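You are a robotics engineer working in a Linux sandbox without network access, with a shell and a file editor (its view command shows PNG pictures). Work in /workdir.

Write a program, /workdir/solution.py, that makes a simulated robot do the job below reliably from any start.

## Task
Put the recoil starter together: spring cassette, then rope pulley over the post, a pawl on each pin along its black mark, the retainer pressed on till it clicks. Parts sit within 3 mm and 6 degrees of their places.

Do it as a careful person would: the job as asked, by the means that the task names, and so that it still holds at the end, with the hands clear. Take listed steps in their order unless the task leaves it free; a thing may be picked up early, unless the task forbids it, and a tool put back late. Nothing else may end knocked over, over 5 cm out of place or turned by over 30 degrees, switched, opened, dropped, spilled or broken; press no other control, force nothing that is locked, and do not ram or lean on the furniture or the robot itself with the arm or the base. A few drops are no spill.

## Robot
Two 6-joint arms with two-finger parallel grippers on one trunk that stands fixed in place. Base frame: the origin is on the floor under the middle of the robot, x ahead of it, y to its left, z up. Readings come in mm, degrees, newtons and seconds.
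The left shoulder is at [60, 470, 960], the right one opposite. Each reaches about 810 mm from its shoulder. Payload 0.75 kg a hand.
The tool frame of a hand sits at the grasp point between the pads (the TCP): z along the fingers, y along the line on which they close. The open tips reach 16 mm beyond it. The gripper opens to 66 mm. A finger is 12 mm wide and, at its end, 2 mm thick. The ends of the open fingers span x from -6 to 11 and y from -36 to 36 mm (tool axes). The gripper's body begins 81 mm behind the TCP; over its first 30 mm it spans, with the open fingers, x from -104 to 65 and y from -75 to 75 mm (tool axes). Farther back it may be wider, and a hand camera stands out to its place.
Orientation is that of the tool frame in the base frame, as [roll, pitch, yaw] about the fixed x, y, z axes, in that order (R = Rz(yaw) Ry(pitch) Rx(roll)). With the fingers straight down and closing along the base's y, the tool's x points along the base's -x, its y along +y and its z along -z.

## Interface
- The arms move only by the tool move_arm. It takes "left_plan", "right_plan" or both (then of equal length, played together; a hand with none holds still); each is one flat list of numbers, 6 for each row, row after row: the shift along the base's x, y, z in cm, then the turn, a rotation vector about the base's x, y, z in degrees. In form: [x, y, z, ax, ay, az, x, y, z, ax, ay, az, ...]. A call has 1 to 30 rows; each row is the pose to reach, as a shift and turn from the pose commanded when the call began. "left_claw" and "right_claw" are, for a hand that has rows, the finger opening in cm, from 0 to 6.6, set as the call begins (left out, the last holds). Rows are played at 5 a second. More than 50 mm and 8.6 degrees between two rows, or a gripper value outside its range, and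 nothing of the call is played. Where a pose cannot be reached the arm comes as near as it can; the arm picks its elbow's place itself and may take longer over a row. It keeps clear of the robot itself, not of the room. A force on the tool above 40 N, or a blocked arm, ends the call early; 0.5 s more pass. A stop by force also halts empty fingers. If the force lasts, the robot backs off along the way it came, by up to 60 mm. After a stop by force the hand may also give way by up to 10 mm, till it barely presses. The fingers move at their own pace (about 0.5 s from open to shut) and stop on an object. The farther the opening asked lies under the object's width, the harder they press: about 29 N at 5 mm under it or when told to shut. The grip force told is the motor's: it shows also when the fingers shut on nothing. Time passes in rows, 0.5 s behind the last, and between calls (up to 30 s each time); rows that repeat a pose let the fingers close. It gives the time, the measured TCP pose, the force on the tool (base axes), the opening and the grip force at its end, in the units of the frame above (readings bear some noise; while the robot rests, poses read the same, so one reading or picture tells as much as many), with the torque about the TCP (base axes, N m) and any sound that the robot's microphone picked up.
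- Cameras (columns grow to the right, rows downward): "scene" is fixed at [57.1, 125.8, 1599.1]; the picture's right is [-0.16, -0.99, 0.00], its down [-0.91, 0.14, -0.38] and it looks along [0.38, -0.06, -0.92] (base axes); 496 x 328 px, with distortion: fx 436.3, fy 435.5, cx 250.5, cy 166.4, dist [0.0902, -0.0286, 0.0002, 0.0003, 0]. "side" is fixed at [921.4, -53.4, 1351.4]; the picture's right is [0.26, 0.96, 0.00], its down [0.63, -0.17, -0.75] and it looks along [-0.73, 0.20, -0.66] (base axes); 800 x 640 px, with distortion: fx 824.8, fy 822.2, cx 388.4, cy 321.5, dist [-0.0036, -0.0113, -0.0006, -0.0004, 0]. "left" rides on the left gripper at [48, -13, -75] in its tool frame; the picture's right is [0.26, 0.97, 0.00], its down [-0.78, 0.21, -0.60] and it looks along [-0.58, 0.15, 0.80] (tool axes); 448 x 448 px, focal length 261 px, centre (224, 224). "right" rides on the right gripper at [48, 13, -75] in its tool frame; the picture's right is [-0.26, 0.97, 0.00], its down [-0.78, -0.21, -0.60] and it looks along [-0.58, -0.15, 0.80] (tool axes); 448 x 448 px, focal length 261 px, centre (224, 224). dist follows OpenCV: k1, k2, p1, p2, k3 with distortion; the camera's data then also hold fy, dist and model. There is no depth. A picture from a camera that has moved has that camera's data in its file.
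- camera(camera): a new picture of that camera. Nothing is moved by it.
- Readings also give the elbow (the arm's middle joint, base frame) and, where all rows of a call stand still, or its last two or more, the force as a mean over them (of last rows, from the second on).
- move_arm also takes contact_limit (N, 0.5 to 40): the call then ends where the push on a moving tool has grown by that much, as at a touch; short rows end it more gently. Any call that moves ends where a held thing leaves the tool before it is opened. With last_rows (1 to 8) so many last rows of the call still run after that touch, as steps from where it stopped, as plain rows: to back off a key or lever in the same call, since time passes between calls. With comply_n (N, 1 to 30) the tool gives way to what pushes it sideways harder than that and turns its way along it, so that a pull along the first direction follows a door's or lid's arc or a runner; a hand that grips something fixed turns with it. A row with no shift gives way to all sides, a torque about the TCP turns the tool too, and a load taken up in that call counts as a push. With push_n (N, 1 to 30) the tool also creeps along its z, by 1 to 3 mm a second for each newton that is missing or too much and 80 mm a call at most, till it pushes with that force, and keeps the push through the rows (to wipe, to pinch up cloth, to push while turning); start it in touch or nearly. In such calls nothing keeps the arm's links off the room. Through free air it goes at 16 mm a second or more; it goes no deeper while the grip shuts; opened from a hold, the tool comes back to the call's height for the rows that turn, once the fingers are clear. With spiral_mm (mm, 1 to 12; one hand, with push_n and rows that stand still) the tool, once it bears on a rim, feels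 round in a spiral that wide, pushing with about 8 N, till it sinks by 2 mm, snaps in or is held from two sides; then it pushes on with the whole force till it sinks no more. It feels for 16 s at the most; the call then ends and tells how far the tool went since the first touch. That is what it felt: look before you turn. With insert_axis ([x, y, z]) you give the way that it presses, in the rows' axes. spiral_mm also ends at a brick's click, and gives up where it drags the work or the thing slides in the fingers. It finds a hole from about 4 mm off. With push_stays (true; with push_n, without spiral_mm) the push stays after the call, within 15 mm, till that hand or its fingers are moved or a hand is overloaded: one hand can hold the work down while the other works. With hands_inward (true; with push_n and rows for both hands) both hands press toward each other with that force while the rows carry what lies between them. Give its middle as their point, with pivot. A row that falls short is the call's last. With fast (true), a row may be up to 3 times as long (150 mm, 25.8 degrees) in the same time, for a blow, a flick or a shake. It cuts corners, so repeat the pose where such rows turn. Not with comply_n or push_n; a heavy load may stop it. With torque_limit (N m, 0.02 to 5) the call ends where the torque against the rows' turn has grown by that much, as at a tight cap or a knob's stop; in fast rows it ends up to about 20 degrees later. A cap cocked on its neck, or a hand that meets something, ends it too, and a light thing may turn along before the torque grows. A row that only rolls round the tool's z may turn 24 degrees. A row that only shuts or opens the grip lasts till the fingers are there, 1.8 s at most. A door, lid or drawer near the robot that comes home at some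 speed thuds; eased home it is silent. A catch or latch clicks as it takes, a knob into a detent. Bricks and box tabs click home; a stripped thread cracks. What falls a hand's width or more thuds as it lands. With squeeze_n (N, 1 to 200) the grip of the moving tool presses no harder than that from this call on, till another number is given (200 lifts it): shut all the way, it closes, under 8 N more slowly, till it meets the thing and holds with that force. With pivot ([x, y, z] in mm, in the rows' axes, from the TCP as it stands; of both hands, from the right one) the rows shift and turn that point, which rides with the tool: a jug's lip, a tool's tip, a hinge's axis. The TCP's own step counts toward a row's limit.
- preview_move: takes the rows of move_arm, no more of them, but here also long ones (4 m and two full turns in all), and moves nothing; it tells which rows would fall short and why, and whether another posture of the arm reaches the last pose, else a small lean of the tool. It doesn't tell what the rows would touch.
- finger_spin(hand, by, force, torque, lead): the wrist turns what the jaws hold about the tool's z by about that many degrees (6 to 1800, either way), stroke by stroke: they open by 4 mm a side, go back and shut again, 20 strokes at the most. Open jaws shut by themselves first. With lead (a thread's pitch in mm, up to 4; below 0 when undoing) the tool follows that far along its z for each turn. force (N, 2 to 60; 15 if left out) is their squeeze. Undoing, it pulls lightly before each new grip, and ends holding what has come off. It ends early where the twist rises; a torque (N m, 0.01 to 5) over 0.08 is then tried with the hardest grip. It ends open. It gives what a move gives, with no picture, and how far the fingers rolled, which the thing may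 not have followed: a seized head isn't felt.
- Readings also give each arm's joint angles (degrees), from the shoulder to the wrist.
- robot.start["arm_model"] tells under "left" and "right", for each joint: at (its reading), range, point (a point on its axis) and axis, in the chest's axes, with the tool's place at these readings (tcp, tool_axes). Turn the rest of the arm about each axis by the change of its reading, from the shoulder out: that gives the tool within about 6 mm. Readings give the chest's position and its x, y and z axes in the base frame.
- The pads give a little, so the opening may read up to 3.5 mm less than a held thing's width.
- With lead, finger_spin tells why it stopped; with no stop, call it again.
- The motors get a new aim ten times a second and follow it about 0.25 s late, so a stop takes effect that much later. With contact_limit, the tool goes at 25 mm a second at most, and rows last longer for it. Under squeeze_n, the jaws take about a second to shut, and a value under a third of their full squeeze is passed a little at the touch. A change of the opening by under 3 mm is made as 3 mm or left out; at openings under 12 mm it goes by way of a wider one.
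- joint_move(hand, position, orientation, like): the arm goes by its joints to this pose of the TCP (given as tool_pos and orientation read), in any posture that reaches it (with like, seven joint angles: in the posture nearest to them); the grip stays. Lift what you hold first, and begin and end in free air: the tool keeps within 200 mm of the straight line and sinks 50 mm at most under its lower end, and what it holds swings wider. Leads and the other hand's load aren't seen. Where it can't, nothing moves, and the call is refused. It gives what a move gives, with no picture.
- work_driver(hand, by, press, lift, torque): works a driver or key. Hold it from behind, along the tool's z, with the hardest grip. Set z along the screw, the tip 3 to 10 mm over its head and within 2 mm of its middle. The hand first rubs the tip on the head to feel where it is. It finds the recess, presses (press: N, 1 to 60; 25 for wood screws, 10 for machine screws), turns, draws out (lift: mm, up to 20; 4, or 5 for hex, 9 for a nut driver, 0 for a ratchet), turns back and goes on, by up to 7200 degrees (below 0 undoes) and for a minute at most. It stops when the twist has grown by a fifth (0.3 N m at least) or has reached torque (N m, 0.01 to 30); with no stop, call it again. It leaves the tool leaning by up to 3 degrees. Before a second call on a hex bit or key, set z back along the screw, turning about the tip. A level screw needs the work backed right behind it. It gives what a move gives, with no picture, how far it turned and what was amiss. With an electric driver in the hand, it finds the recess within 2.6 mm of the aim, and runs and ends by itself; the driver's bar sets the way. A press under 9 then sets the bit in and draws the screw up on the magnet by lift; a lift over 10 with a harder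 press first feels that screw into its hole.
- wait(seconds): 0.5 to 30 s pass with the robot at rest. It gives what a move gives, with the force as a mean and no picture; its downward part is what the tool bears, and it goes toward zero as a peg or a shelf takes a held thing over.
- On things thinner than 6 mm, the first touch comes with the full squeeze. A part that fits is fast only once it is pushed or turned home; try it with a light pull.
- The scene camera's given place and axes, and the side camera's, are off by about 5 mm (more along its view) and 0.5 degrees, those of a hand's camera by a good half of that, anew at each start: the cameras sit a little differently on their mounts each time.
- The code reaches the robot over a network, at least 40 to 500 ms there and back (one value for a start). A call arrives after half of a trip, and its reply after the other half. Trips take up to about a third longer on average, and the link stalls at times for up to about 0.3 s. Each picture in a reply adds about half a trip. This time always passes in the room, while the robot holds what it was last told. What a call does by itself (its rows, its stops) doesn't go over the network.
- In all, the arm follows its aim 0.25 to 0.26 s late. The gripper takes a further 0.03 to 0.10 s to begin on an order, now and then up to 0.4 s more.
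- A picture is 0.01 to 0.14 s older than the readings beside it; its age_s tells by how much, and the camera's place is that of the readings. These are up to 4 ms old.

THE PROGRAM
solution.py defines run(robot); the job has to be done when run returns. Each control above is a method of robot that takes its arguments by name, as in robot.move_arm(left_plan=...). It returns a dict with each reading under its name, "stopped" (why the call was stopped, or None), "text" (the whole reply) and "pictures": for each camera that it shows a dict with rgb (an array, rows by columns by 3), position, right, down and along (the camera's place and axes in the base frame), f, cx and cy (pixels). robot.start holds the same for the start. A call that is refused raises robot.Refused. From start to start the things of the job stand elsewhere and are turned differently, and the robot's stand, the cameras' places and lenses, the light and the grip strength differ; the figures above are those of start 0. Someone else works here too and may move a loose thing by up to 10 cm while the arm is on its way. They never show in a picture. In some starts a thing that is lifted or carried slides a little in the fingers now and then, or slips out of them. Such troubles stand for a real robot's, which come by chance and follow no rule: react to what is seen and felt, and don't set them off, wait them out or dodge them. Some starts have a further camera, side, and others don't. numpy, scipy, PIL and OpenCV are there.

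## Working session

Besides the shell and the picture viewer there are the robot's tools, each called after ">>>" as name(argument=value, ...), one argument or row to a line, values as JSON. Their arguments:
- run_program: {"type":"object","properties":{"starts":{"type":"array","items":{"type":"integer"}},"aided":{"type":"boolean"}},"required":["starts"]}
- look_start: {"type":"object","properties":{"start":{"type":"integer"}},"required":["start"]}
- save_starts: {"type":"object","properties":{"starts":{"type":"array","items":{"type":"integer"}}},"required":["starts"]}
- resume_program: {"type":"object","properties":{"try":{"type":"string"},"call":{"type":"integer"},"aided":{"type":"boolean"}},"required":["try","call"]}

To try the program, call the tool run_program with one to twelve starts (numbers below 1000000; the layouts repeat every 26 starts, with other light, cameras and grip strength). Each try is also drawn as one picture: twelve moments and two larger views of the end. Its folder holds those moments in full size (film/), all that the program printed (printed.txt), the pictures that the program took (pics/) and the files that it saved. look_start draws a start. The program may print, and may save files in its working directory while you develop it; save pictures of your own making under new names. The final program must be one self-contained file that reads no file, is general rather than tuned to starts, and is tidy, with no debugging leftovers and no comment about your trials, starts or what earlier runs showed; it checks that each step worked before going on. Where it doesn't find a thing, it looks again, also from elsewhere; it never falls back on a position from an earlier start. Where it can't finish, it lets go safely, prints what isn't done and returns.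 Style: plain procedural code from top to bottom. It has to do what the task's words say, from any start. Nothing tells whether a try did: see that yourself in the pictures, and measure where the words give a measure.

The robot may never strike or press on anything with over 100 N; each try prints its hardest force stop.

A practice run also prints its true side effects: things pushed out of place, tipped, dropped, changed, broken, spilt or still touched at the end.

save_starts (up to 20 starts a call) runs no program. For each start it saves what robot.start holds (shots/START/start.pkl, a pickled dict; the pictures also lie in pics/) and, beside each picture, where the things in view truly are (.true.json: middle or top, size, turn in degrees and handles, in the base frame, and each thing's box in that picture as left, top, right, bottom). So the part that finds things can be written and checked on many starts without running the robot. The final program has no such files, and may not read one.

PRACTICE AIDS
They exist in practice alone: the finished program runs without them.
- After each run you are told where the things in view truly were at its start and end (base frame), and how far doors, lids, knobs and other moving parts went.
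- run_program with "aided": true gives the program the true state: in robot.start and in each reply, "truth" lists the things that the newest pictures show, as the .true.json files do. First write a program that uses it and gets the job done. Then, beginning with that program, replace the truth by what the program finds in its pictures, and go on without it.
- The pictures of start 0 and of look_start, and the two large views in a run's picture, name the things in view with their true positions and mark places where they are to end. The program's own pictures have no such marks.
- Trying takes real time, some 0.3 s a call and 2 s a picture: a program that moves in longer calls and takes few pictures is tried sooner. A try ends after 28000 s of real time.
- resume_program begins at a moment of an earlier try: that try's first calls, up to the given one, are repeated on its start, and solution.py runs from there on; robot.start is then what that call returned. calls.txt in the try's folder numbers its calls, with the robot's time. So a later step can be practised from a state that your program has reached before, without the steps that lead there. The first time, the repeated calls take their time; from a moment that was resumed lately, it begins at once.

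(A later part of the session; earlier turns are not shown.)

```bash
cd /workdir && cat summary.txt | head -150; cat lib_dev.py mont.py; cat solution.py
```

```text
0 ['scene', 'right', 'left', 'side'] L [423.4, 299.4, 1035.3] [179.6, -1.0, 179.9] R [335.7, -108.0, 1021.0] [-179.0, -0.8, -179.7] chest [-0.0, -0.0, 960.0] scene [  57.1  125.8 1599.1] (328, 496, 3) 436
     starter housing [396.0, 106.0, 729.0] [128.0, 159.0, 55.0] -44.0 [702.0, 757.0]
     spring cassette [209.0, 95.0, 707.0] [56.0, 53.0, 10.0] 83.0 [702.0, 712.0]
     rope pulley [334.0, -50.0, 718.0] [78.0, 78.0, 32.0] -137.0 [702.0, 734.0]
     starter pawl [357.0, 202.0, 706.0] [12.0, 27.0, 9.0] 88.0 [702.0, 711.0]
     starter pawl [516.0, 18.0, 706.0] [12.0, 27.0, 9.0] -47.0 [702.0, 711.0]
     retainer [391.0, 256.0, 709.0] [42.0, 40.0, 14.0] 139.0 [702.0, 716.0]
    other: [('fuel bottle cap', [389.0, 389.0], 896.0), ('fuel bottle', [389.0, 389.0], 892.0), ('funnel', [502.0, 304.0], 802.0), ('hose clips carton', [580.0, 148.0], 772.0), ('parts scale tare button', [558.0, 494.0], 0), ('measuring jug', [742.0, 361.0], 847.0)]
1 ['scene', 'right', 'left', 'side'] L [393.1, 140.9, 971.2] [179.1, -0.9, 179.8] R [381.0, -169.0, 960.6] [-179.1, -0.9, -179.8] chest [-0.0, 0.1, 960.3] scene [ 104.6 -199.3 1587.4] (328, 496, 3) 430
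     starter housing [491.0, -20.0, 729.0] [128.0, 159.0, 55.0] -82.0 [702.0, 757.0]
     spring cassette [531.0, 141.0, 707.0] [56.0, 53.0, 10.0] 132.0 [702.0, 712.0]
     rope pulley [427.0, 139.0, 718.0] [78.0, 78.0, 32.0] 180.0 [702.0, 734.0]
     starter pawl [506.0, -179.0, 706.0] [12.0, 27.0, 9.0] 163.0 [702.0, 711.0]
     starter pawl [326.0, -109.0, 706.0] [12.0, 27.0, 9.0] -139.0 [702.0, 711.0]
     retainer [427.0, -149.0, 709.0] [42.0, 40.0, 14.0] 8.0 [702.0, 716.0]
    other: [('fuel bottle cap', [700.0, 150.0], 896.0), ('fuel bottle', [700.0, 150.0], 892.0), ('hose clips carton', [665.0, -155.0], 772.0), ('funnel', [720.0, 10.0], 802.0)]
2 ['scene', 'right', 'left', 'side'] L [369.3, 195.0, 978.4] [179.1, -1.0, 179.9] R [449.8, -722.8, 927.9] [178.9, -1.6, 179.7] chest [0.1, -0.0, 959.8] scene [ 387.  -465.6 1830. ] (328, 496, 3) 438
     starter housing [426.0, 84.0, 729.0] [128.0, 159.0, 55.0] 118.0 [702.0, 757.0]
     spring cassette [486.0, 290.0, 707.0] [56.0, 53.0, 10.0] 56.0 [702.0, 712.0]
     rope pulley [569.0, 209.0, 718.0] [78.0, 78.0, 32.0] 179.0 [702.0, 734.0]
     starter pawl [584.0, 36.0, 706.0] [12.0, 27.0, 9.0] 159.0 [702.0, 711.0]
     starter pawl [506.0, -35.0, 706.0] [12.0, 27.0, 9.0] -57.0 [702.0, 711.0]
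     retainer [520.0, -108.0, 709.0] [42.0, 40.0, 14.0] 59.0 [702.0, 716.0]
    other: [('fuel bottle cap', [530.0, 389.0], 896.0), ('fuel bottle', [530.0, 389.0], 892.0), ('funnel', [643.0, 304.0], 802.0), ('hose clips carton', [721.0, 148.0], 772.0)]
3 ['scene', 'right', 'left', 'side'] L [328.1, 132.0, 986.7] [178.9, -0.7, 179.9] R [357.5, -216.7, 1045.6] [-179.2, -0.7, -179.8] chest [0.0, 0.1, 959.9] scene [ 134.6 -122.1 1650.9] (328, 496, 3) 438
     starter housing [398.0, -92.0, 729.0] [128.0, 159.0, 55.0] -175.0 [702.0, 757.0]
     spring cassette [462.0, 54.0, 707.0] [56.0, 53.0, 10.0] -126.0 [702.0, 712.0]
     rope pulley [258.0, 35.0, 718.0] [78.0, 78.0, 32.0] -117.0 [702.0, 734.0]
     starter pawl [407.0, 137.0, 706.0] [12.0, 27.0, 9.0] 22.0 [702.0, 711.0]
     starter pawl [377.0, 78.0, 706.0] [12.0, 27.0, 9.0] -24.0 [702.0, 711.0]
     retainer [434.0, -233.0, 709.0] [42.0, 40.0, 14.0] 90.0 [702.0, 716.0]
    other: [('fuel bottle cap', [600.0, 150.0], 896.0), ('fuel bottle', [600.0, 150.0], 892.0), ('hose clips carton', [565.0, -155.0], 772.0), ('funnel', [620.0, 10.0], 802.0)]
4 ['scene', 'right', 'left', 'side'] L [343.0, 82.3, 1015.5] [178.8, -0.8, 179.7] R [373.4, -263.5, 1033.0] [-179.3, -1.0, -179.9] chest [-0.1, -0.1, 960.1] scene [ 404.   -11.6 1642.3] (328, 496, 3) 378
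     starter housing [439.0, -97.0, 729.0] [128.0, 159.0, 55.0] -91.0 [702.0, 757.0]
     spring cassette [532.0, 53.0, 707.0] [56.0, 53.0, 10.0] 2.0 [702.0, 712.0]
     rope pulley [367.0, 78.0, 718.0] [78.0, 78.0, 32.0] -40.0 [702.0, 734.0]
     starter pawl [320.0, -189.0, 706.0] [12.0, 27.0, 9.0] 157.0 [702.0, 711.0]
     starter pawl [300.0, -88.0, 706.0] [12.0, 27.0, 9.0] 152.0 [702.0, 711.0]
     retainer [391.0, -244.0, 709.0] [42.0, 40.0, 14.0] 112.0 [702.0, 716.0]
    other: [('fuel bottle cap', [650.0, 100.0], 896.0), ('hose clips carton', [615.0, -205.0], 772.0), ('fuel bottle', [650.0, 100.0], 892.0), ('funnel', [670.0, -40.0], 802.0)]
5 ['scene', 'right', 'left', 'side'] L [354.6, 220.1, 998.2] [179.4, -0.9, 179.9] R [447.4, -726.6, 921.6] [178.9, -1.6, 179.9] chest [-0.0, -0.0, 960.0] scene [ 778.7   -6.1 1811.1] (328, 496, 3) 438
     starter housing [526.0, 116.0, 729.0] [128.0, 159.0, 55.0] -45.0 [702.0, 757.0]
     spring cassette [420.0, 298.0, 707.0] [56.0, 53.0, 10.0] 142.0 [702.0, 712.0]
     rope pulley [344.0, 173.0, 718.0] [78.0, 78.0, 32.0] 14.0 [702.0, 734.0]
     starter pawl [558.0, -26.0, 706.0] [12.0, 27.0, 9.0] -112.0 [702.0, 711.0]
     starter pawl [555.0, -90.0, 706.0] [12.0, 27.0, 9.0] 68.0 [702.0, 711.0]
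     retainer [410.0, 57.0, 709.0] [42.0, 40.0, 14.0] 114.0 [702.0, 716.0]
    other: [('fuel bottle cap', [530.0, 389.0], 896.0), ('fuel bottle', [530.0, 389.0], 892.0), ('funnel', [643.0, 304.0], 802.0)]
6 ['scene', 'right', 'left', 'side'] L [402.4, 108.8, 956.6] [179.1, -0.9, 179.8] R [373.1, -186.3, 1019.4] [-179.2, -1.0, -179.8] chest [-0.0, -0.1, 959.9] scene [ 557.6 -120.4 1595.8] (328, 496, 3) 358
     starter housing [443.0, -69.0, 729.0] [128.0, 159.0, 55.0] -101.0 [702.0, 757.0]
     spring cassette [474.0, 106.0, 707.0] [56.0, 53.0, 10.0] 168.0 [702.0, 712.0]
     rope pulley [372.0, 96.0, 718.0] [78.0, 78.0, 32.0] -157.0 [702.0, 734.0]
     starter pawl [571.0, 73.0, 706.0] [12.0, 27.0, 9.0] 45.0 [702.0, 711.0]
     starter pawl [444.0, -179.0, 706.0] [12.0, 27.0, 9.0] 160.0 [702.0, 711.0]
     retainer [574.0, -63.0, 709.0] [42.0, 40.0, 14.0] 73.0 [702.0, 716.0]
    other: [('fuel bottle cap', [650.0, 100.0], 896.0), ('fuel bottle', [650.0, 100.0], 892.0), ('hose clips carton', [615.0, -205.0], 772.0), ('funnel', [670.0, -40.0], 802.0)]
7 ['scene', 'right', 'left', 'side'] L [363.9, 205.2, 1004.2] [179.1, -0.9, 179.8] R [323.3, -141.8, 1004.5] [-179.0, -0.9, -179.8] chest [-0.0, -0.1, 959.9] scene [ 698.2   77.2 1613.2] (328, 496, 3) 371
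     starter housing [505.0, -8.0, 729.0] [128.0, 159.0, 55.0] 44.0 [702.0, 757.0]
     spring cassette [614.0, -144.0, 707.0] [56.0, 53.0, 10.0] 24.0 [702.0, 712.0]
     rope pulley [330.0, 49.0, 718.0] [78.0, 78.0, 32.0] -58.0 [702.0, 734.0]
     starter pawl [499.0, -222.0, 706.0] [12.0, 27.0, 9.0] -110.0 [702.0, 711.0]
     starter pawl [511.0, 136.0, 706.0] [12.0, 27.0, 9.0] 112.0 [702.0, 711.0]
     retainer [445.0, -142.0, 709.0] [42.0, 40.0, 14.0] -61.0 [702.0, 716.0]
    other: [('fuel bottle cap', [530.0, 247.0], 896.0), ('fuel bottle', [530.0, 247.0], 892.0), ('funnel', [643.0, 163.0], 802.0)]
8 ['scene', 'right', 'left', 'side'] L [363.6, 204.8, 1014.2] [179.2, -1.1, 179.9] R [392.4, -138.7, 966.3] [-179.1, -0.9, -179.7] chest [-0.0, 0.0, 960.1] scene [ 176.8  -22.  1606. ] (328, 496, 3) 369
     starter housing [420.0, 80.0, 729.0] [128.0, 159.0, 55.0] -45.0 [702.0, 757.0]
     spring cassette [319.0, 222.0, 707.0] [56.0, 53.0, 10.0] 138.0 [702.0, 712.0]
     rope pulley [256.0, 108.0, 718.0] [78.0, 78.0, 32.0] 166.0 [702.0, 734.0]
     starter pawl [367.0, -131.0, 706.0] [12.0, 27.0, 9.0] -119.0 [702.0, 711.0]
     starter pawl [483.0, -16.0, 706.0] [12.0, 27.0, 9.0] 69.0 [702.0, 711.0]
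     retainer [308.0, 14.0, 709.0] [42.0, 40.0, 14.0] -86.0 [702.0, 716.0]
    other: [('fuel bottle cap', [424.0, 354.0], 896.0), ('fuel bottle', [424.0, 354.0], 892.0), ('funnel', [537.0, 269.0], 802.0), ('hose clips carton', [615.0, 113.0], 772.0)]
9 ['scene', 'right', 'left', 'side'] L [337.9, 246.5, 1015.0] [179.3, -1.0, 180.0] R [344.0, -75.1, 960.6] [-178.9, -0.8, -179.7] chest [-0.1, -0.0, 960.1] scene [ 515.1   27.9 1618.6] (328, 496, 3) 379
     starter housing [485.0, 149.0, 729.0] [128.0, 159.0, 55.0] -47.0 [702.0, 757.0]
     spring cassette [454.0, 307.0, 707.0] [56.0, 53.0, 10.0] -83.0 [702.0, 712.0]
     rope pulley [351.0, 224.0, 718.0] [78.0, 78.0, 32.0] -19.0 [702.0, 734.0]
     starter pawl [370.0, 95.0, 706.0] [12.0, 27.0, 9.0] -168.0 [702.0, 711.0]
     starter pawl [563.0, -19.0, 706.0] [12.0, 27.0, 9.0] -112.0 [702.0, 711.0]
     retainer [336.0, 358.0, 709.0] [42.0, 40.0, 14.0] 96.0 [702.0, 716.0]
    other: [('fuel bottle cap', [495.0, 424.0], 896.0), ('fuel bottle', [495.0, 424.0], 892.0), ('funnel', [608.0, 339.0], 802.0)]
10 ['scene', 'right', 'left', 'side'] L [449.5, 228.3, 937.7] [179.4, -1.1, 179.8] R [331.9, -119.0, 1036.1] [-179.0, -0.8, -179.7] chest [-0.2, 0.1, 960.0] scene [  13.5  -27.7 1604.8] (328, 496, 3) 428
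     starter housing [298.0, -79.0, 729.0] [128.0, 159.0, 55.0] -142.0 [702.0, 757.0]
     spring cassette [437.0, 88.0, 707.0] [56.0, 53.0, 10.0] 24.0 [702.0, 712.0]
     rope pulley [299.0, 122.0, 718.0] [78.0, 78.0, 32.0] -94.0 [702.0, 734.0]
     starter pawl [525.0, 122.0, 706.0] [12.0, 27.0, 9.0] 49.0 [702.0, 711.0]
     starter pawl [443.0, 17.0, 706.0] [12.0, 27.0, 9.0] 31.0 [702.0, 711.0]
     retainer [441.0, -186.0, 709.0] [42.0, 40.0, 14.0] 103.0 [702.0, 716.0]
    other: [('fuel bottle cap', [600.0, 150.0], 896.0), ('fuel bottle', [600.0, 150.0], 892.0), ('funnel', [620.0, 10.0], 802.0), ('hose clips carton', [565.0, -155.0], 772.0), ('index card', [800.0, 350.0], 705.0)]
11 ['scene', 'right', 'left', 'side'] L [376.2, 180.6, 982.5] [179.3, -0.9, 179.8] R [403.2, -101.0, 949.4] [-179.0, -0.9, -179.7] chest [-0.1, 0.0, 960.1] scene [ 114.1 -100.3 1587.7] (328, 496, 3) 438
     starter housing [331.0, 30.0, 729.0] [128.0, 159.0, 55.0] 48.0 [702.0, 757.0]
     spring cassette [342.0, 250.0, 707.0] [56.0, 53.0, 10.0] -158.0 [702.0, 712.0]
     rope pulley [395.0, 157.0, 718.0] [78.0, 78.0, 32.0] 46.0 [702.0, 734.0]
     starter pawl [454.0, -43.0, 706.0] [12.0, 27.0, 9.0] 164.0 [702.0, 711.0]
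     starter pawl [411.0, -99.0, 706.0] [12.0, 27.0, 9.0] -21.0 [702.0, 711.0]
     retainer [507.0, 65.0, 709.0] [42.0, 40.0, 14.0] 29.0 [702.0, 716.0]
    other: [('fuel bottle cap', [389.0, 389.0], 896.0), ('fuel bottle', [389.0, 389.0], 892.0), ('funnel', [502.0, 304.0], 802.0), ('hose clips carton', [580.0, 148.0], 772.0)]
12 ['scene', 'right', 'left', 'side'] L [384.2, 162.3, 971.5] [179.1, -0.9, 179.8] R [367.3, -197.0, 942.6] [-179.3, -0.8, -179.6] chest [-0.0, -0.1, 959.9] scene [ 780.1 -177.5 1889.6] (328, 496, 3) 438
     starter housing [499.0, -124.0, 729.0] [128.0, 159.0, 55.0] 38.0 [702.0, 757.0]
     spring cassette [435.0, 223.0, 707.0] [56.0, 53.0, 10.0] 137.0 [702.0, 712.0]
     rope pulley [377.0, 97.0, 718.0] [78.0, 78.0, 32.0] 124.0 [702.0, 734.0]
     starter pawl [552.0, 131.0, 706.0] [12.0, 27.0, 9.0] 101.0 [702.0, 711.0]
     starter pawl [528.0, 76.0, 706.0] [12.0, 27.0, 9.0] 129.0 [702.0, 711.0]
     retainer [572.0, -29.0, 709.0] [42.0, 40.0, 14.0] 37.0 [702.0, 716.0]
    other: [('fuel bottle cap', [530.0, 318.0], 896.0), ('fuel bottle', [530.0, 318.0], 892.0), ('funnel', [643.0, 234.0], 802.0), ('hose clips carton', [721.0, 78.0], 772.0)]
13 ['scene', 'right', 'left', 'side'] L [451.0, 364.1, 1026.0] [179.6, -1.1, 179.9] R [351.1, -3.7, 984.8] [-178.8, -0.8, -179.4] chest [-0.1, 0.2, 960.0] scene [ 700.   -23.2 1937.4] (328, 496, 3) 438
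     starter housing [455.0, 187.0, 729.0] [128.0, 159.0, 55.0] -45.0 [702.0, 757.0]
     spring cassette [432.0, 359.0, 707.0] [56.0, 53.0, 10.0] 103.0 [702.0, 712.0]
     rope pulley [343.0, 278.0, 718.0] [78.0, 78.0, 32.0] 123.0 [702.0, 734.0]
     starter pawl [547.0, 146.0, 706.0] [12.0, 27.0, 9.0] 43.0 [702.0, 711.0]
     starter pawl [457.0, -58.0, 706.0] [12.0, 27.0, 9.0] 129.0 [702.0, 711.0]
     retainer [452.0, 20.0, 709.0] [42.0, 40.0, 14.0] -52.0 [702.0, 716.0]
    other: [('fuel bottle cap', [459.0, 460.0], 896.0), ('fuel bottle', [459.0, 460.0], 892.0), ('funnel', [573.0, 375.0], 802.0), ('hose clips carton', [650.0, 219.0], 772.0), ('parts scale tare button', [628.0, 565.0], 0), ('measuring jug', [813.0, 432.0], 847.0)]
14 ['scene', 'right', 'left', 'side'] L [428.3, 218.4, 971.8] [179.3, -1.0, 179.8] R [399.0, -117.8, 948.9] [-179.1, -0.9, -179.7] chest [0.2, 0.0, 960.1] scene [ 181.9   10.6 1644.6] (328, 496, 3) 380
     starter housing [402.0, -50.0, 729.0] [128.0, 159.0, 55.0] 32.0 [702.0, 757.0]
     spring cassette [437.0, 129.0, 707.0] [56.0, 53.0, 10.0] -6.0 [702.0, 712.0]
     rope pulley [309.0, 160.0, 718.0] [78.0, 78.0, 32.0] -51.0 [702.0, 734.0]
     starter pawl [559.0, -58.0, 706.0] [12.0, 27.0, 9.0] 132.0 [702.0, 711.0]
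     starter pawl [513.0, 53.0, 706.0] [12.0, 27.0, 9.0] -77.0 [702.0, 711.0]
     retainer [466.0, -193.0, 709.0] [42.0, 40.0, 14.0] 112.0 [702.0, 716.0]
    other: [('fuel bottle cap', [460.0, 318.0], 896.0), ('fuel bottle', [460.0, 318.0], 892.0), ('funnel', [573.0, 233.0], 802.0), ('hose clips carton', [651.0, 78.0], 772.0), ('measuring jug', [813.0, 290.0], 847.0)]
15 ['scene', 'right', 'left', 'side'] L [381.3, 170.5, 964.6] [179.1, -0.9, 179.8] R [385.9, -156.6, 964.8] [-179.1, -0.9, -179.7] chest [0.0, 0.1, 959.9] scene [  60.1   59.2 1609.2] (328, 496, 3) 338
     starter housing [403.0, -40.0, 729.0] [128.0, 159.0, 55.0] -90.0 [702.0, 757.0]
     spring cassette [468.0, 128.0, 707.0] [56.0, 53.0, 10.0] -77.0 [702.0, 712.0]
     rope pulley [269.0, 71.0, 718.0] [78.0, 78.0, 32.0] 91.0 [702.0, 734.0]
     starter pawl [409.0, -144.0, 706.0] [12.0, 27.0, 9.0] -41.0 [702.0, 711.0]
     starter pawl [529.0, 47.0, 706.0] [12.0, 27.0, 9.0] -173.0 [702.0, 711.0]
     retainer [261.0, -68.0, 709.0] [42.0, 40.0, 14.0] 137.0 [702.0, 716.0]
    other: [('fuel bottle cap', [600.0, 150.0], 896.0), ('hose clips carton', [565.0, -155.0], 772.0), ('fuel bottle', [600.0, 150.0], 892.0), ('funnel', [620.0, 10.0], 802.0)]
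16 ['scene', 'right', 'left', 'side'] L [479.4, 317.6, 967.9] [179.6, -1.1, -180.0] R [340.3, -89.8, 972.2] [-179.0, -0.7, -179.6] chest [-0.1, 0.1, 959.8] scene [ 627.7   44.3 1573. ] (328, 496, 3) 387
     starter housing [444.0, 117.0, 729.0] [128.0, 159.0, 55.0] -46.0 [702.0, 757.0]
     spring cassette [232.0, 141.0, 707.0] [56.0, 53.0, 10.0] -94.0 [702.0, 712.0]
     rope pulley [380.0, -25.0, 718.0] [78.0, 78.0, 32.0] -58.0 [702.0, 734.0]
     starter pawl [346.0, 245.0, 706.0] [12.0, 27.0, 9.0] 161.0 [702.0, 711.0]
     starter pawl [500.0, 17.0, 706.0] [12.0, 27.0, 9.0] 107.0 [702.0, 711.0]
     retainer [565.0, 62.0, 709.0] [42.0, 40.0, 14.0] -123.0 [702.0, 716.0]
    other: [('fuel bottle cap', [459.0, 389.0], 896.0), ('fuel bottle', [459.0, 389.0], 892.0), ('funnel', [573.0, 304.0], 802.0), ('hose clips carton', [650.0, 149.0], 772.0), ('parts scale tare button', [628.0, 495.0], 0), ('measuring jug', [813.0, 361.0], 847.0), ('parts scale', [650.0, 594.0], 720.0), ('index card', [459.0, 672.0], 705.0)]
17 ['scene', 'right', 'left', 'side'] L [373.6, 185.4, 990.7] [179.4, -0.9, 179.7] R [332.1, -118.9, 1043.6] [-179.0, -0.8, -179.8] chest [-0.1, -0.1, 960.1] scene [ 532.2  -52.3 1653.1] (328, 496, 3) 370
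     starter housing [499.0, 3.0, 729.0] [128.0, 159.0, 55.0] -132.0 [702.0, 757.0]
     spring cassette [336.0, 215.0, 707.0] [56.0, 53.0, 10.0] 85.0 [702.0, 712.0]
     rope pulley [389.0, 119.0, 718.0] [78.0, 78.0, 32.0] -45.0 [702.0, 734.0]
     starter pawl [382.0, -100.0, 706.0] [12.0, 27.0, 9.0] 41.0 [702.0, 711.0]
     starter pawl [501.0, -136.0, 706.0] [12.0, 27.0, 9.0] -175.0 [702.0, 711.0]
     retainer [621.0, -62.0, 709.0] [42.0, 40.0, 14.0] -146.0 [702.0, 716.0]
    other: [('fuel bottle cap', [460.0, 318.0], 896.0), ('fuel bottle', [460.0, 318.0], 892.0), ('funnel', [573.0, 233.0], 802.0), ('hose clips carton', [651.0, 78.0], 772.0), ('parts scale tare button', [629.0, 424.0], 0)]
18 ['scene', 'right', 'left', 'side'] L [353.8, 327.5, 962.9] [179.5, -0.9, 179.9] R [402.7, -103.3, 951.0] [-179.1, -0.9, -179.7] chest [-0.0, -0.1, 959.9] scene [ 132.9   -5.5 1621.4] (328, 496, 3) 341
     starter housing [490.0, 80.0, 729.0] [128.0, 159.0, 55.0] -45.0 [702.0, 757.0]
     spring cassette [388.0, 253.0, 707.0] [56.0, 53.0, 10.0] -135.0 [702.0, 712.0]
     rope pulley [331.0, 172.0, 718.0] [78.0, 78.0, 32.0] -24.0 [702.0, 734.0]
     starter pawl [481.0, -142.0, 706.0] [12.0, 27.0, 9.0] -95.0 [702.0, 711.0]
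     starter pawl [267.0, 55.0, 706.0] [12.0, 27.0, 9.0] -104.0 [702.0, 711.0]
import pickle, json, glob, numpy as np
def load(s):
    d=pickle.load(open(f'/workdir/shots/{s}/start.pkl','rb'))
    T={}
    for f in sorted(glob.glob(f'/workdir/shots/{s}/pics/*.true.json')):
        for t in json.load(open(f))['things']:
            key=(t['name'],tuple(t['centre']))
            T[key]=t
    return d,list(T.values())
import sys,cv2,numpy as np
def mont(ims,out,cols=3,scale=1,labels=None):
    ims=[cv2.resize(i,None,fx=scale,fy=scale,interpolation=cv2.INTER_CUBIC) if scale!=1 else i.copy() for i in ims]
    h=max(i.shape[0] for i in ims); w=max(i.shape[1] for i in ims)
    rows=(len(ims)+cols-1)//cols
    M=np.zeros((h*rows,w*cols,3),np.uint8)
    for k,i in enumerate(ims):
        if labels: cv2.putText(i,str(labels[k]),(4,16),0,0.5,(0,255,0),1)
        M[k//cols*h:k//cols*h+i.shape[0],k%cols*w:k%cols*w+i.shape[1]]=i
    cv2.imwrite(out,M)
if __name__=='__main__':
    out,cols,scale=sys.argv[1],int(sys.argv[2]),float(sys.argv[3])
    mont([cv2.imread(f) for f in sys.argv[4:]],out,cols,scale,[f.split('/')[-1] for f in sys.argv[4:]])
import numpy as np, pickle, cv2
from scipy.spatial.transform import Rotation as Rot
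SH={'left':np.array([60.,470,960]),'right':np.array([60.,-470,960])}
SG={'left':np.array([-1,1,1,-1,1,-1.]),'right':np.ones(6)}
def rz(a): a=np.radians(a);c,s=np.cos(a),np.sin(a);return np.array([[c,-s,0],[s,c,0],[0,0,1]])
def ry(a): a=np.radians(a);c,s=np.cos(a),np.sin(a);return np.array([[c,0,s],[0,1,0],[-s,0,c]])
def fk(h,q):
    R=rz(q[0])@ry(q[1]); p=SH[h]+R@[59.55,0,300]
    R=R@ry(q[2]); p=p+R@[0,0,300]
    R=R@rz(q[3])@ry(q[4])@rz(q[5])
    return p+R@[0,0,199.7],R
LO=np.array([-175,-104,2,-175,-105,-175.]);HI=np.array([175,70,178,175,126,175.])
def ik(h,p,R):
    w=np.array(p)-R[:,2]*199.7-SH[h]
    q1=np.degrees(np.arctan2(w[1],w[0])); r=np.hypot(w[0],w[1]); D=np.hypot(r,w[2]); a=np.hypot(59.55,300); b=300
    c=(D*D-a*a-b*b)/(2*a*b)
    if abs(c)>1: return None
    e=np.arccos(c); off=np.degrees(np.arctan2(59.55,300))
    q2=np.degrees(np.arctan2(r,w[2])-np.arctan2(b*np.sin(e),a+b*np.cos(e)))-off
    q3=np.degrees(e)+off
    M=(rz(q1)@ry(q2+q3)).T@R
    return np.array([q1,q2,q3,np.degrees(np.arctan2(M[1,2],M[0,2])),np.degrees(np.arccos(np.clip(M[2,2],-1,1))),np.degrees(np.arctan2(M[2,1],-M[2,0]))])
def ok(h,p,R,m=2):
    q=ik(h,p,R); return q is not None and (q>LO+m).all() and (q<HI-m).all() and abs(q[3])<80 and q[4]>3
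def Qof(r,h): return np.array(r[h+'_joint angles'])[[0,1,3,4,5,6]]*SG[h]
def Rof(r,h): return Rot.from_euler('xyz',r[h+'_orientation'],degrees=True).as_matrix()
def Pof(r,h): return np.array(r[h+'_tool_pos'],float)
def down(yaw,tilt=0): return rz(yaw)@ry(180-tilt)
class S: cmd={}; log=[]
def init(robot):
    S.r=robot.start; S.robot=robot
    for h in SH: S.cmd[h]=(Pof(S.r,h),Rof(S.r,h))
def play(h,poses,**k):
    p0,R0=S.cmd[h]; rows=[]
    for p,R in poses: rows+=list((p-p0)/10)+list(Rot.from_matrix(R@R0.T).as_rotvec(degrees=True))
    S.r=S.robot.move_arm(**{h+'_plan':[float(x) for x in rows]},**k)
    S.cmd[h]=poses[-1]
    if S.r['stopped'] or 'out of reach' in S.r['text']: print('!!',S.r['stopped'],[l for l in S.r['text'].split('\n') if ' hand ' in l]); S.cmd[h]=(Pof(S.r,h),Rof(S.r,h))
    S.log.append(('move',h,poses[-1],k,{a:b for a,b in S.r.items() if a!='pictures'}))
    return S.r
def goto(h,p,R,step=40,astep=7,**k):
    p=np.array(p,float); p0,R0=S.cmd[h]
    q0,q1=ik(h,p0,R0),ik(h,p,R)
    n=int(max(1,np.ceil(np.linalg.norm(p-p0)/step),np.ceil(np.abs(q1-q0).sum()/astep/1.3)))
    while True:
        poses=[]
        for i in range(1,n+1):
            Ri=fk(h,q0+(q1-q0)*i/n)[1]; poses.append((p0+(p-p0)*i/n,Ri))
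        Rs=[R0]+[x[1] for x in poses]
        if max(Rot.from_matrix(a@b.T).magnitude() for a,b in zip(Rs,Rs[1:]))<np.radians(8.3): break
        n+=1
    for i in range(0,n,20): play(h,poses[i:i+20],**k)
    return S.r
def show(tag,h):
    r=S.r
    print(tag,'t',r['time'],r[h+'_tool_pos'],r[h+'_orientation'],'F',r[h+'_force'],'w',r[h+'_gripper_width'],r[h+'_gripper_force'],r['stopped'])
def snap(name,c):
    r=S.robot.camera(camera=c); S.log.append(('pic',name,c,{a:b for a,b in S.r.items() if a!='pictures'},r['pictures'][c],r.get('truth'))); return r['pictures'][c]
def radial(h,p): return np.degrees(np.arctan2(p[1]-SH[h][1],p[0]-SH[h][0]))
CAM={'left':np.array([48,-13,-75.]),'right':np.array([48,13,-75.])}
ALONG={'left':np.array([-.58,.15,.8]),'right':np.array([-.58,-.15,.8])}
def aim(h,t,R,dist): return np.array(t)-R@ALONG[h]*dist-R@CAM[h]
def park(h):
    s=1 if h=='left' else -1
    p=S.cmd[h][0].copy(); p[2]=max(p[2],830); goto(h,p,S.cmd[h][1]); d=p-SH[h]; d[2]=0; p=SH[h]+d*min(1,450/np.linalg.norm(d)); p[2]=1000; goto(h,p,down(radial(h,p))); goto(h,[380,s*560,1080],down(0))
def run(robot):
    init(robot)
    def at(h,nm,p,R):
        if not ok(h,p,R): print('no',nm,ik(h,p,R)); return
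        pc=S.cmd[h][0].copy(); pc[2]=max(pc[2],820); goto(h,pc,S.cmd[h][1])
        pu=np.array(p,float); pu[2]=max(p[2],820); goto(h,pu,R); goto(h,p,R)
        goto(h,S.cmd[h][0]+np.array(p)-Pof(S.r,h),R); snap(nm,h)
    def rad(h,t,d,z,side=0):
        a=np.radians(radial(h,t)); return np.array([t[0]+d*np.cos(a)-side*np.sin(a),t[1]+d*np.sin(a)+side*np.cos(a),z])
    def post():
        r=robot.camera(camera='scene'); t=[t for t in r['truth'] if t['name']=='starter housing'][0]
        a=np.radians(t['yaw']+90); return np.array(t['centre'][:2])-7.5*np.array([np.cos(a),np.sin(a)])
    for h,o in (('left','right'),('right','left')):
        park(o)
        p=rad(h,[331,30],-80,900); goto(h,p,down(radial(h,p)))
        t=post(); y=radial(h,t)
        at(h,'far',rad(h,t,-60,850),down(y,0))
        t=post(); y=radial(h,t)
        at(h,'post_a',rad(h,t,0,762),down(y,0))
        at(h,'post_b',rad(h,t,-10,765),down(y,25))
        at(h,'post_c',rad(h,t,-10,775),down(y,-15))
        at(h,'post_d',rad(h,t,-10,790),down(y+60,0))
        at(h,'post_e',rad(h,t,-10,790),down(y-60,0))
        at(h,'post_f',rad(h,t,-10,790),down(y+130,0))
        at(h,'post_g',rad(h,t,-10,790),down(y-130,0))
        at(h,'far2',rad(h,t,-130,790),down(y,0))
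        at(h,'far3',rad(h,t,-30,880),down(y,0))
    h='right'; rng=np.random.default_rng(0)
    p=rad(h,t,-10,790); R=down(y,0); pc=S.cmd[h][0].copy(); goto(h,p,R)
    q=ik(h,p,R)
    for back in (2.0,1.0):
      for i in range(10):
        qq=q+rng.uniform(-.3,.3,6)
        play(h,[fk(h,qq-back*np.array([1.5,1.5,1.5,2,2,2])*k) for k in (0.5,1,1,.5,0)]); snap('rep',h)
    q=qq
    for i in range(12):
        q[0]+=0.3*(1 if i<4 or i>9 else -1); play(h,[fk(h,q)]); snap('waist',h)
    pickle.dump(S.log,open('log.pkl','wb'))
```

```bash
cd /workdir && tail -n +151 summary.txt; ls runs runs/007_start11; ls shots/0 shots/0/pics; cat shots/0/pics/*scene.true.json | head -60
```

```text
     retainer [365.0, 16.0, 709.0] [42.0, 40.0, 14.0] -17.0 [702.0, 716.0]
    other: [('fuel bottle cap', [495.0, 354.0], 896.0), ('fuel bottle', [495.0, 354.0], 892.0), ('funnel', [608.0, 269.0], 802.0), ('hose clips carton', [686.0, 113.0], 772.0), ('parts scale tare button', [664.0, 459.0], 0), ('index card', [495.0, 636.0], 705.0)]
19 ['scene', 'right', 'left', 'side'] L [338.4, 306.8, 996.8] [179.4, -1.0, 179.9] R [285.3, -25.6, 911.7] [-178.8, -0.8, -179.6] chest [-0.1, 0.1, 960.1] scene [ 165.5  300.2 1683.9] (328, 496, 3) 369
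     starter housing [435.0, 108.0, 729.0] [128.0, 159.0, 55.0] -59.0 [702.0, 757.0]
     spring cassette [591.0, 54.0, 707.0] [56.0, 53.0, 10.0] -47.0 [702.0, 712.0]
     rope pulley [270.0, 317.0, 718.0] [78.0, 78.0, 32.0] -132.0 [702.0, 734.0]
     starter pawl [378.0, -15.0, 706.0] [12.0, 27.0, 9.0] 22.0 [702.0, 711.0]
     starter pawl [419.0, -76.0, 706.0] [12.0, 27.0, 9.0] -125.0 [702.0, 711.0]
     retainer [579.0, -29.0, 709.0] [42.0, 40.0, 14.0] -44.0 [702.0, 716.0]
    other: [('fuel bottle cap', [459.0, 389.0], 896.0), ('fuel bottle', [459.0, 389.0], 892.0), ('funnel', [573.0, 304.0], 802.0), ('hose clips carton', [650.0, 149.0], 772.0), ('parts scale tare button', [628.0, 495.0], 0)]
20 ['scene', 'right', 'left', 'side'] L [400.8, 220.7, 936.9] [179.2, -1.1, 179.8] R [281.8, -57.9, 950.5] [-178.9, -0.6, -179.7] chest [0.0, -0.2, 959.9] scene [ -13.6   30.5 1591.2] (328, 496, 3) 364
     starter housing [444.0, 28.0, 729.0] [128.0, 159.0, 55.0] 20.0 [702.0, 757.0]
     spring cassette [342.0, 284.0, 707.0] [56.0, 53.0, 10.0] 145.0 [702.0, 712.0]
     rope pulley [285.0, 136.0, 718.0] [78.0, 78.0, 32.0] 43.0 [702.0, 734.0]
     starter pawl [390.0, 213.0, 706.0] [12.0, 27.0, 9.0] 150.0 [702.0, 711.0]
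     starter pawl [266.0, 0.0, 706.0] [12.0, 27.0, 9.0] -36.0 [702.0, 711.0]
     retainer [411.0, -137.0, 709.0] [42.0, 40.0, 14.0] -145.0 [702.0, 716.0]
    other: [('fuel bottle cap', [424.0, 354.0], 896.0), ('fuel bottle', [424.0, 354.0], 892.0), ('funnel', [537.0, 269.0], 802.0), ('hose clips carton', [615.0, 113.0], 772.0), ('parts scale tare button', [593.0, 459.0], 0), ('measuring jug', [778.0, 325.0], 847.0)]
21 ['scene', 'right', 'left', 'side'] L [366.6, 199.2, 934.3] [179.3, -0.8, 179.9] R [393.2, -137.6, 960.0] [-179.1, -0.8, -179.7] chest [-0.0, -0.0, 959.9] scene [ 130.5  -12.7 1563.4] (328, 496, 3) 438
     starter housing [502.0, 143.0, 729.0] [128.0, 159.0, 55.0] -44.0 [702.0, 757.0]
     spring cassette [339.0, 145.0, 707.0] [56.0, 53.0, 10.0] 70.0 [702.0, 712.0]
     rope pulley [453.0, -25.0, 718.0] [78.0, 78.0, 32.0] 61.0 [702.0, 734.0]
     starter pawl [556.0, 19.0, 706.0] [12.0, 27.0, 9.0] 141.0 [702.0, 711.0]
     starter pawl [550.0, 58.0, 706.0] [12.0, 27.0, 9.0] 119.0 [702.0, 711.0]
     retainer [404.0, 284.0, 709.0] [42.0, 40.0, 14.0] 173.0 [702.0, 716.0]
    other: [('fuel bottle cap', [495.0, 424.0], 896.0), ('fuel bottle', [495.0, 424.0], 892.0), ('funnel', [608.0, 339.0], 802.0), ('hose clips carton', [686.0, 184.0], 772.0)]
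22 ['scene', 'right', 'left', 'side'] L [417.6, 328.6, 1029.3] [179.5, -1.1, 179.9] R [395.8, -129.1, 938.3] [-179.1, -0.9, -179.7] chest [-0.1, -0.1, 959.9] scene [ 607.8  181.9 1580.6] (328, 496, 3) 438
     starter housing [429.0, 52.0, 729.0] [128.0, 159.0, 55.0] -49.0 [702.0, 757.0]
     spring cassette [316.0, 272.0, 707.0] [56.0, 53.0, 10.0] 40.0 [702.0, 712.0]
     rope pulley [353.0, 162.0, 718.0] [78.0, 78.0, 32.0] -59.0 [702.0, 734.0]
     starter pawl [329.0, -12.0, 706.0] [12.0, 27.0, 9.0] 38.0 [702.0, 711.0]
     starter pawl [560.0, 22.0, 706.0] [12.0, 27.0, 9.0] 61.0 [702.0, 711.0]
     retainer [434.0, -127.0, 709.0] [42.0, 40.0, 14.0] 166.0 [702.0, 716.0]
    other: [('fuel bottle cap', [424.0, 354.0], 896.0), ('fuel bottle', [424.0, 354.0], 892.0), ('funnel', [537.0, 269.0], 802.0), ('parts scale tare button', [593.0, 459.0], 0), ('hose clips carton', [615.0, 113.0], 772.0), ('parts scale', [615.0, 559.0], 720.0), ('measuring jug', [778.0, 325.0], 847.0), ('index card', [424.0, 636.0], 705.0)]
23 ['scene', 'right', 'left', 'side'] L [372.1, 245.2, 1039.9] [179.2, -1.0, 179.9] R [325.1, -137.1, 1002.0] [-179.1, -0.9, -179.7] chest [0.1, 0.0, 960.0] scene [ 431.     5.6 1639.4] (328, 496, 3) 353
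     starter housing [455.0, 45.0, 729.0] [128.0, 159.0, 55.0] -45.0 [702.0, 757.0]
     spring cassette [421.0, 215.0, 707.0] [56.0, 53.0, 10.0] -107.0 [702.0, 712.0]
     rope pulley [260.0, 97.0, 718.0] [78.0, 78.0, 32.0] 33.0 [702.0, 734.0]
     starter pawl [489.0, 169.0, 706.0] [12.0, 27.0, 9.0] -86.0 [702.0, 711.0]
     starter pawl [547.0, -11.0, 706.0] [12.0, 27.0, 9.0] -22.0 [702.0, 711.0]
     retainer [414.0, -125.0, 709.0] [42.0, 40.0, 14.0] 94.0 [702.0, 716.0]
    other: [('fuel bottle cap', [460.0, 318.0], 896.0), ('fuel bottle', [460.0, 318.0], 892.0), ('funnel', [573.0, 233.0], 802.0), ('hose clips carton', [651.0, 78.0], 772.0), ('parts scale tare button', [629.0, 424.0], 0)]
24 ['scene', 'right', 'left', 'side'] L [353.9, 265.5, 1031.2] [179.3, -0.9, 179.8] R [283.2, -51.8, 1037.8] [-178.9, -0.7, -179.6] chest [-0.1, 0.0, 960.0] scene [ 419.2  -71.3 1654.5] (328, 496, 3) 374
     starter housing [457.0, 80.0, 729.0] [128.0, 159.0, 55.0] -36.0 [702.0, 757.0]
     spring cassette [428.0, 257.0, 707.0] [56.0, 53.0, 10.0] 64.0 [702.0, 712.0]
     rope pulley [327.0, 192.0, 718.0] [78.0, 78.0, 32.0] -88.0 [702.0, 734.0]
     starter pawl [396.0, -64.0, 706.0] [12.0, 27.0, 9.0] -171.0 [702.0, 711.0]
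     starter pawl [429.0, -110.0, 706.0] [12.0, 27.0, 9.0] 79.0 [702.0, 711.0]
     retainer [582.0, -28.0, 709.0] [42.0, 40.0, 14.0] -61.0 [702.0, 716.0]
    other: [('fuel bottle cap', [495.0, 354.0], 896.0), ('fuel bottle', [495.0, 354.0], 892.0), ('funnel', [608.0, 269.0], 802.0)]
25 ['scene', 'right', 'left', 'side'] L [359.8, 212.4, 1031.3] [179.3, -0.9, 179.8] R [402.2, -107.5, 955.2] [-179.0, -1.0, -179.7] chest [0.1, 0.0, 960.2] scene [ 140.7  219.6 1649. ] (328, 496, 3) 438
     starter housing [406.0, -3.0, 729.0] [128.0, 159.0, 55.0] -47.0 [702.0, 757.0]
     spring cassette [453.0, -153.0, 707.0] [56.0, 53.0, 10.0] -144.0 [702.0, 712.0]
     rope pulley [281.0, 129.0, 718.0] [78.0, 78.0, 32.0] -76.0 [702.0, 734.0]
     starter pawl [594.0, -111.0, 706.0] [12.0, 27.0, 9.0] -1.0 [702.0, 711.0]
     starter pawl [257.0, 29.0, 706.0] [12.0, 27.0, 9.0] 87.0 [702.0, 711.0]
     retainer [572.0, -54.0, 709.0] [42.0, 40.0, 14.0] -58.0 [702.0, 716.0]
    other: [('fuel bottle cap', [495.0, 283.0], 896.0), ('fuel bottle', [495.0, 283.0], 892.0), ('funnel', [608.0, 198.0], 802.0), ('hose clips carton', [686.0, 43.0], 772.0)]
runs:
003_start0
004_start10
005_start10
006_start10
007_start11

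runs/007_start11:
calls.txt
film
film.png
log.pkl
pics
printed.txt
solution.py
shots/0:
pics
start.pkl

shots/0/pics:
000_left.json
000_left.png
000_left.true.json
000_right.json
000_right.png
000_right.true.json
000_scene.json
000_scene.png
000_scene.true.json
000_side.json
000_side.png
000_side.true.json
{"time_s": 0.0, "things": [{"name": "starter housing", "centre": [396.0, 106.0, 729.0], "size": [128.0, 159.0, 55.0], "yaw": -44.0, "tilt": 0, "foot_top_z": [702.0, 757.0], "box": [199, 151, 267, 209]}, {"name": "spring cassette", "centre": [209.0, 95.0, 707.0], "size": [56.0, 53.0, 10.0], "yaw": 83.0, "tilt": 0, "foot_top_z": [702.0, 712.0], "box": [240, 252, 268, 274]}, {"name": "rope pulley", "centre": [334.0, -50.0, 718.0], "size": [78.0, 78.0, 32.0], "yaw": -137.0, "tilt": 0, "foot_top_z": [702.0, 734.0], "box": [293, 178, 330, 215]}, {"name": "starter pawl", "centre": [357.0, 202.0, 706.0], "size": [12.0, 27.0, 9.0], "yaw": 88.0, "tilt": 0, "foot_top_z": [702.0, 711.0], "box": [189, 197, 196, 211]}, {"name": "starter pawl", "centre": [516.0, 18.0, 706.0], "size": [12.0, 27.0, 9.0], "yaw": -47.0, "tilt": 0, "foot_top_z": [702.0, 711.0], "box": [261, 122, 271, 132]}, {"name": "retainer", "centre": [391.0, 256.0, 709.0], "size": [42.0, 40.0, 14.0], "yaw": 139.0, "tilt": 0, "foot_top_z": [702.0, 716.0], "box": [157, 184, 176, 203]}, {"name": "fuel bottle cap", "centre": [389.0, 389.0, 886.0], "size": [38.0, 38.0, 20.0], "yaw": -45.0, "tilt": 0, "foot_top_z": [876.0, 896.0], "box": [56, 160, 84, 184]}, {"name": "fuel bottle", "centre": [389.0, 389.0, 797.0], "size": [72.0, 71.0, 190.0], "yaw": -45.0, "tilt": 0, "foot_top_z": [702.0, 892.0], "box": [60, 164, 120, 220]}, {"name": "funnel", "centre": [502.0, 304.0, 752.0], "size": [108.0, 92.0, 100.0], "yaw": -45.0, "tilt":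 0, "foot_top_z": [702.0, 802.0], "box": [117, 131, 159, 172]}, {"name": "hose clips carton", "centre": [580.0, 148.0, 737.0], "size": [120.0, 100.0, 70.0], "yaw": -31.0, "tilt": 0, "foot_top_z": [702.0, 772.0], "box": [171, 68, 234, 139]}, {"name": "parts scale tare button", "centre": [558.0, 494.0, 721.0], "handles": [[558.0, 494.0, 723.0]], "moves": "slides", "axis": [0.0, 0.0, -1.0], "now": -0.0, "shut_open": [0.0, 2.0], "box": [45, 133, 54, 141]}, {"name": "measuring jug", "centre": [742.0, 361.0, 774.0], "size": [173.0, 120.0, 145.0], "yaw": 55.0, "tilt": 0, "foot_top_z": [702.0, 847.0], "handles": [[789.0, 426.0, 782.0]], "box": [78, 3, 137, 85]}]}
```

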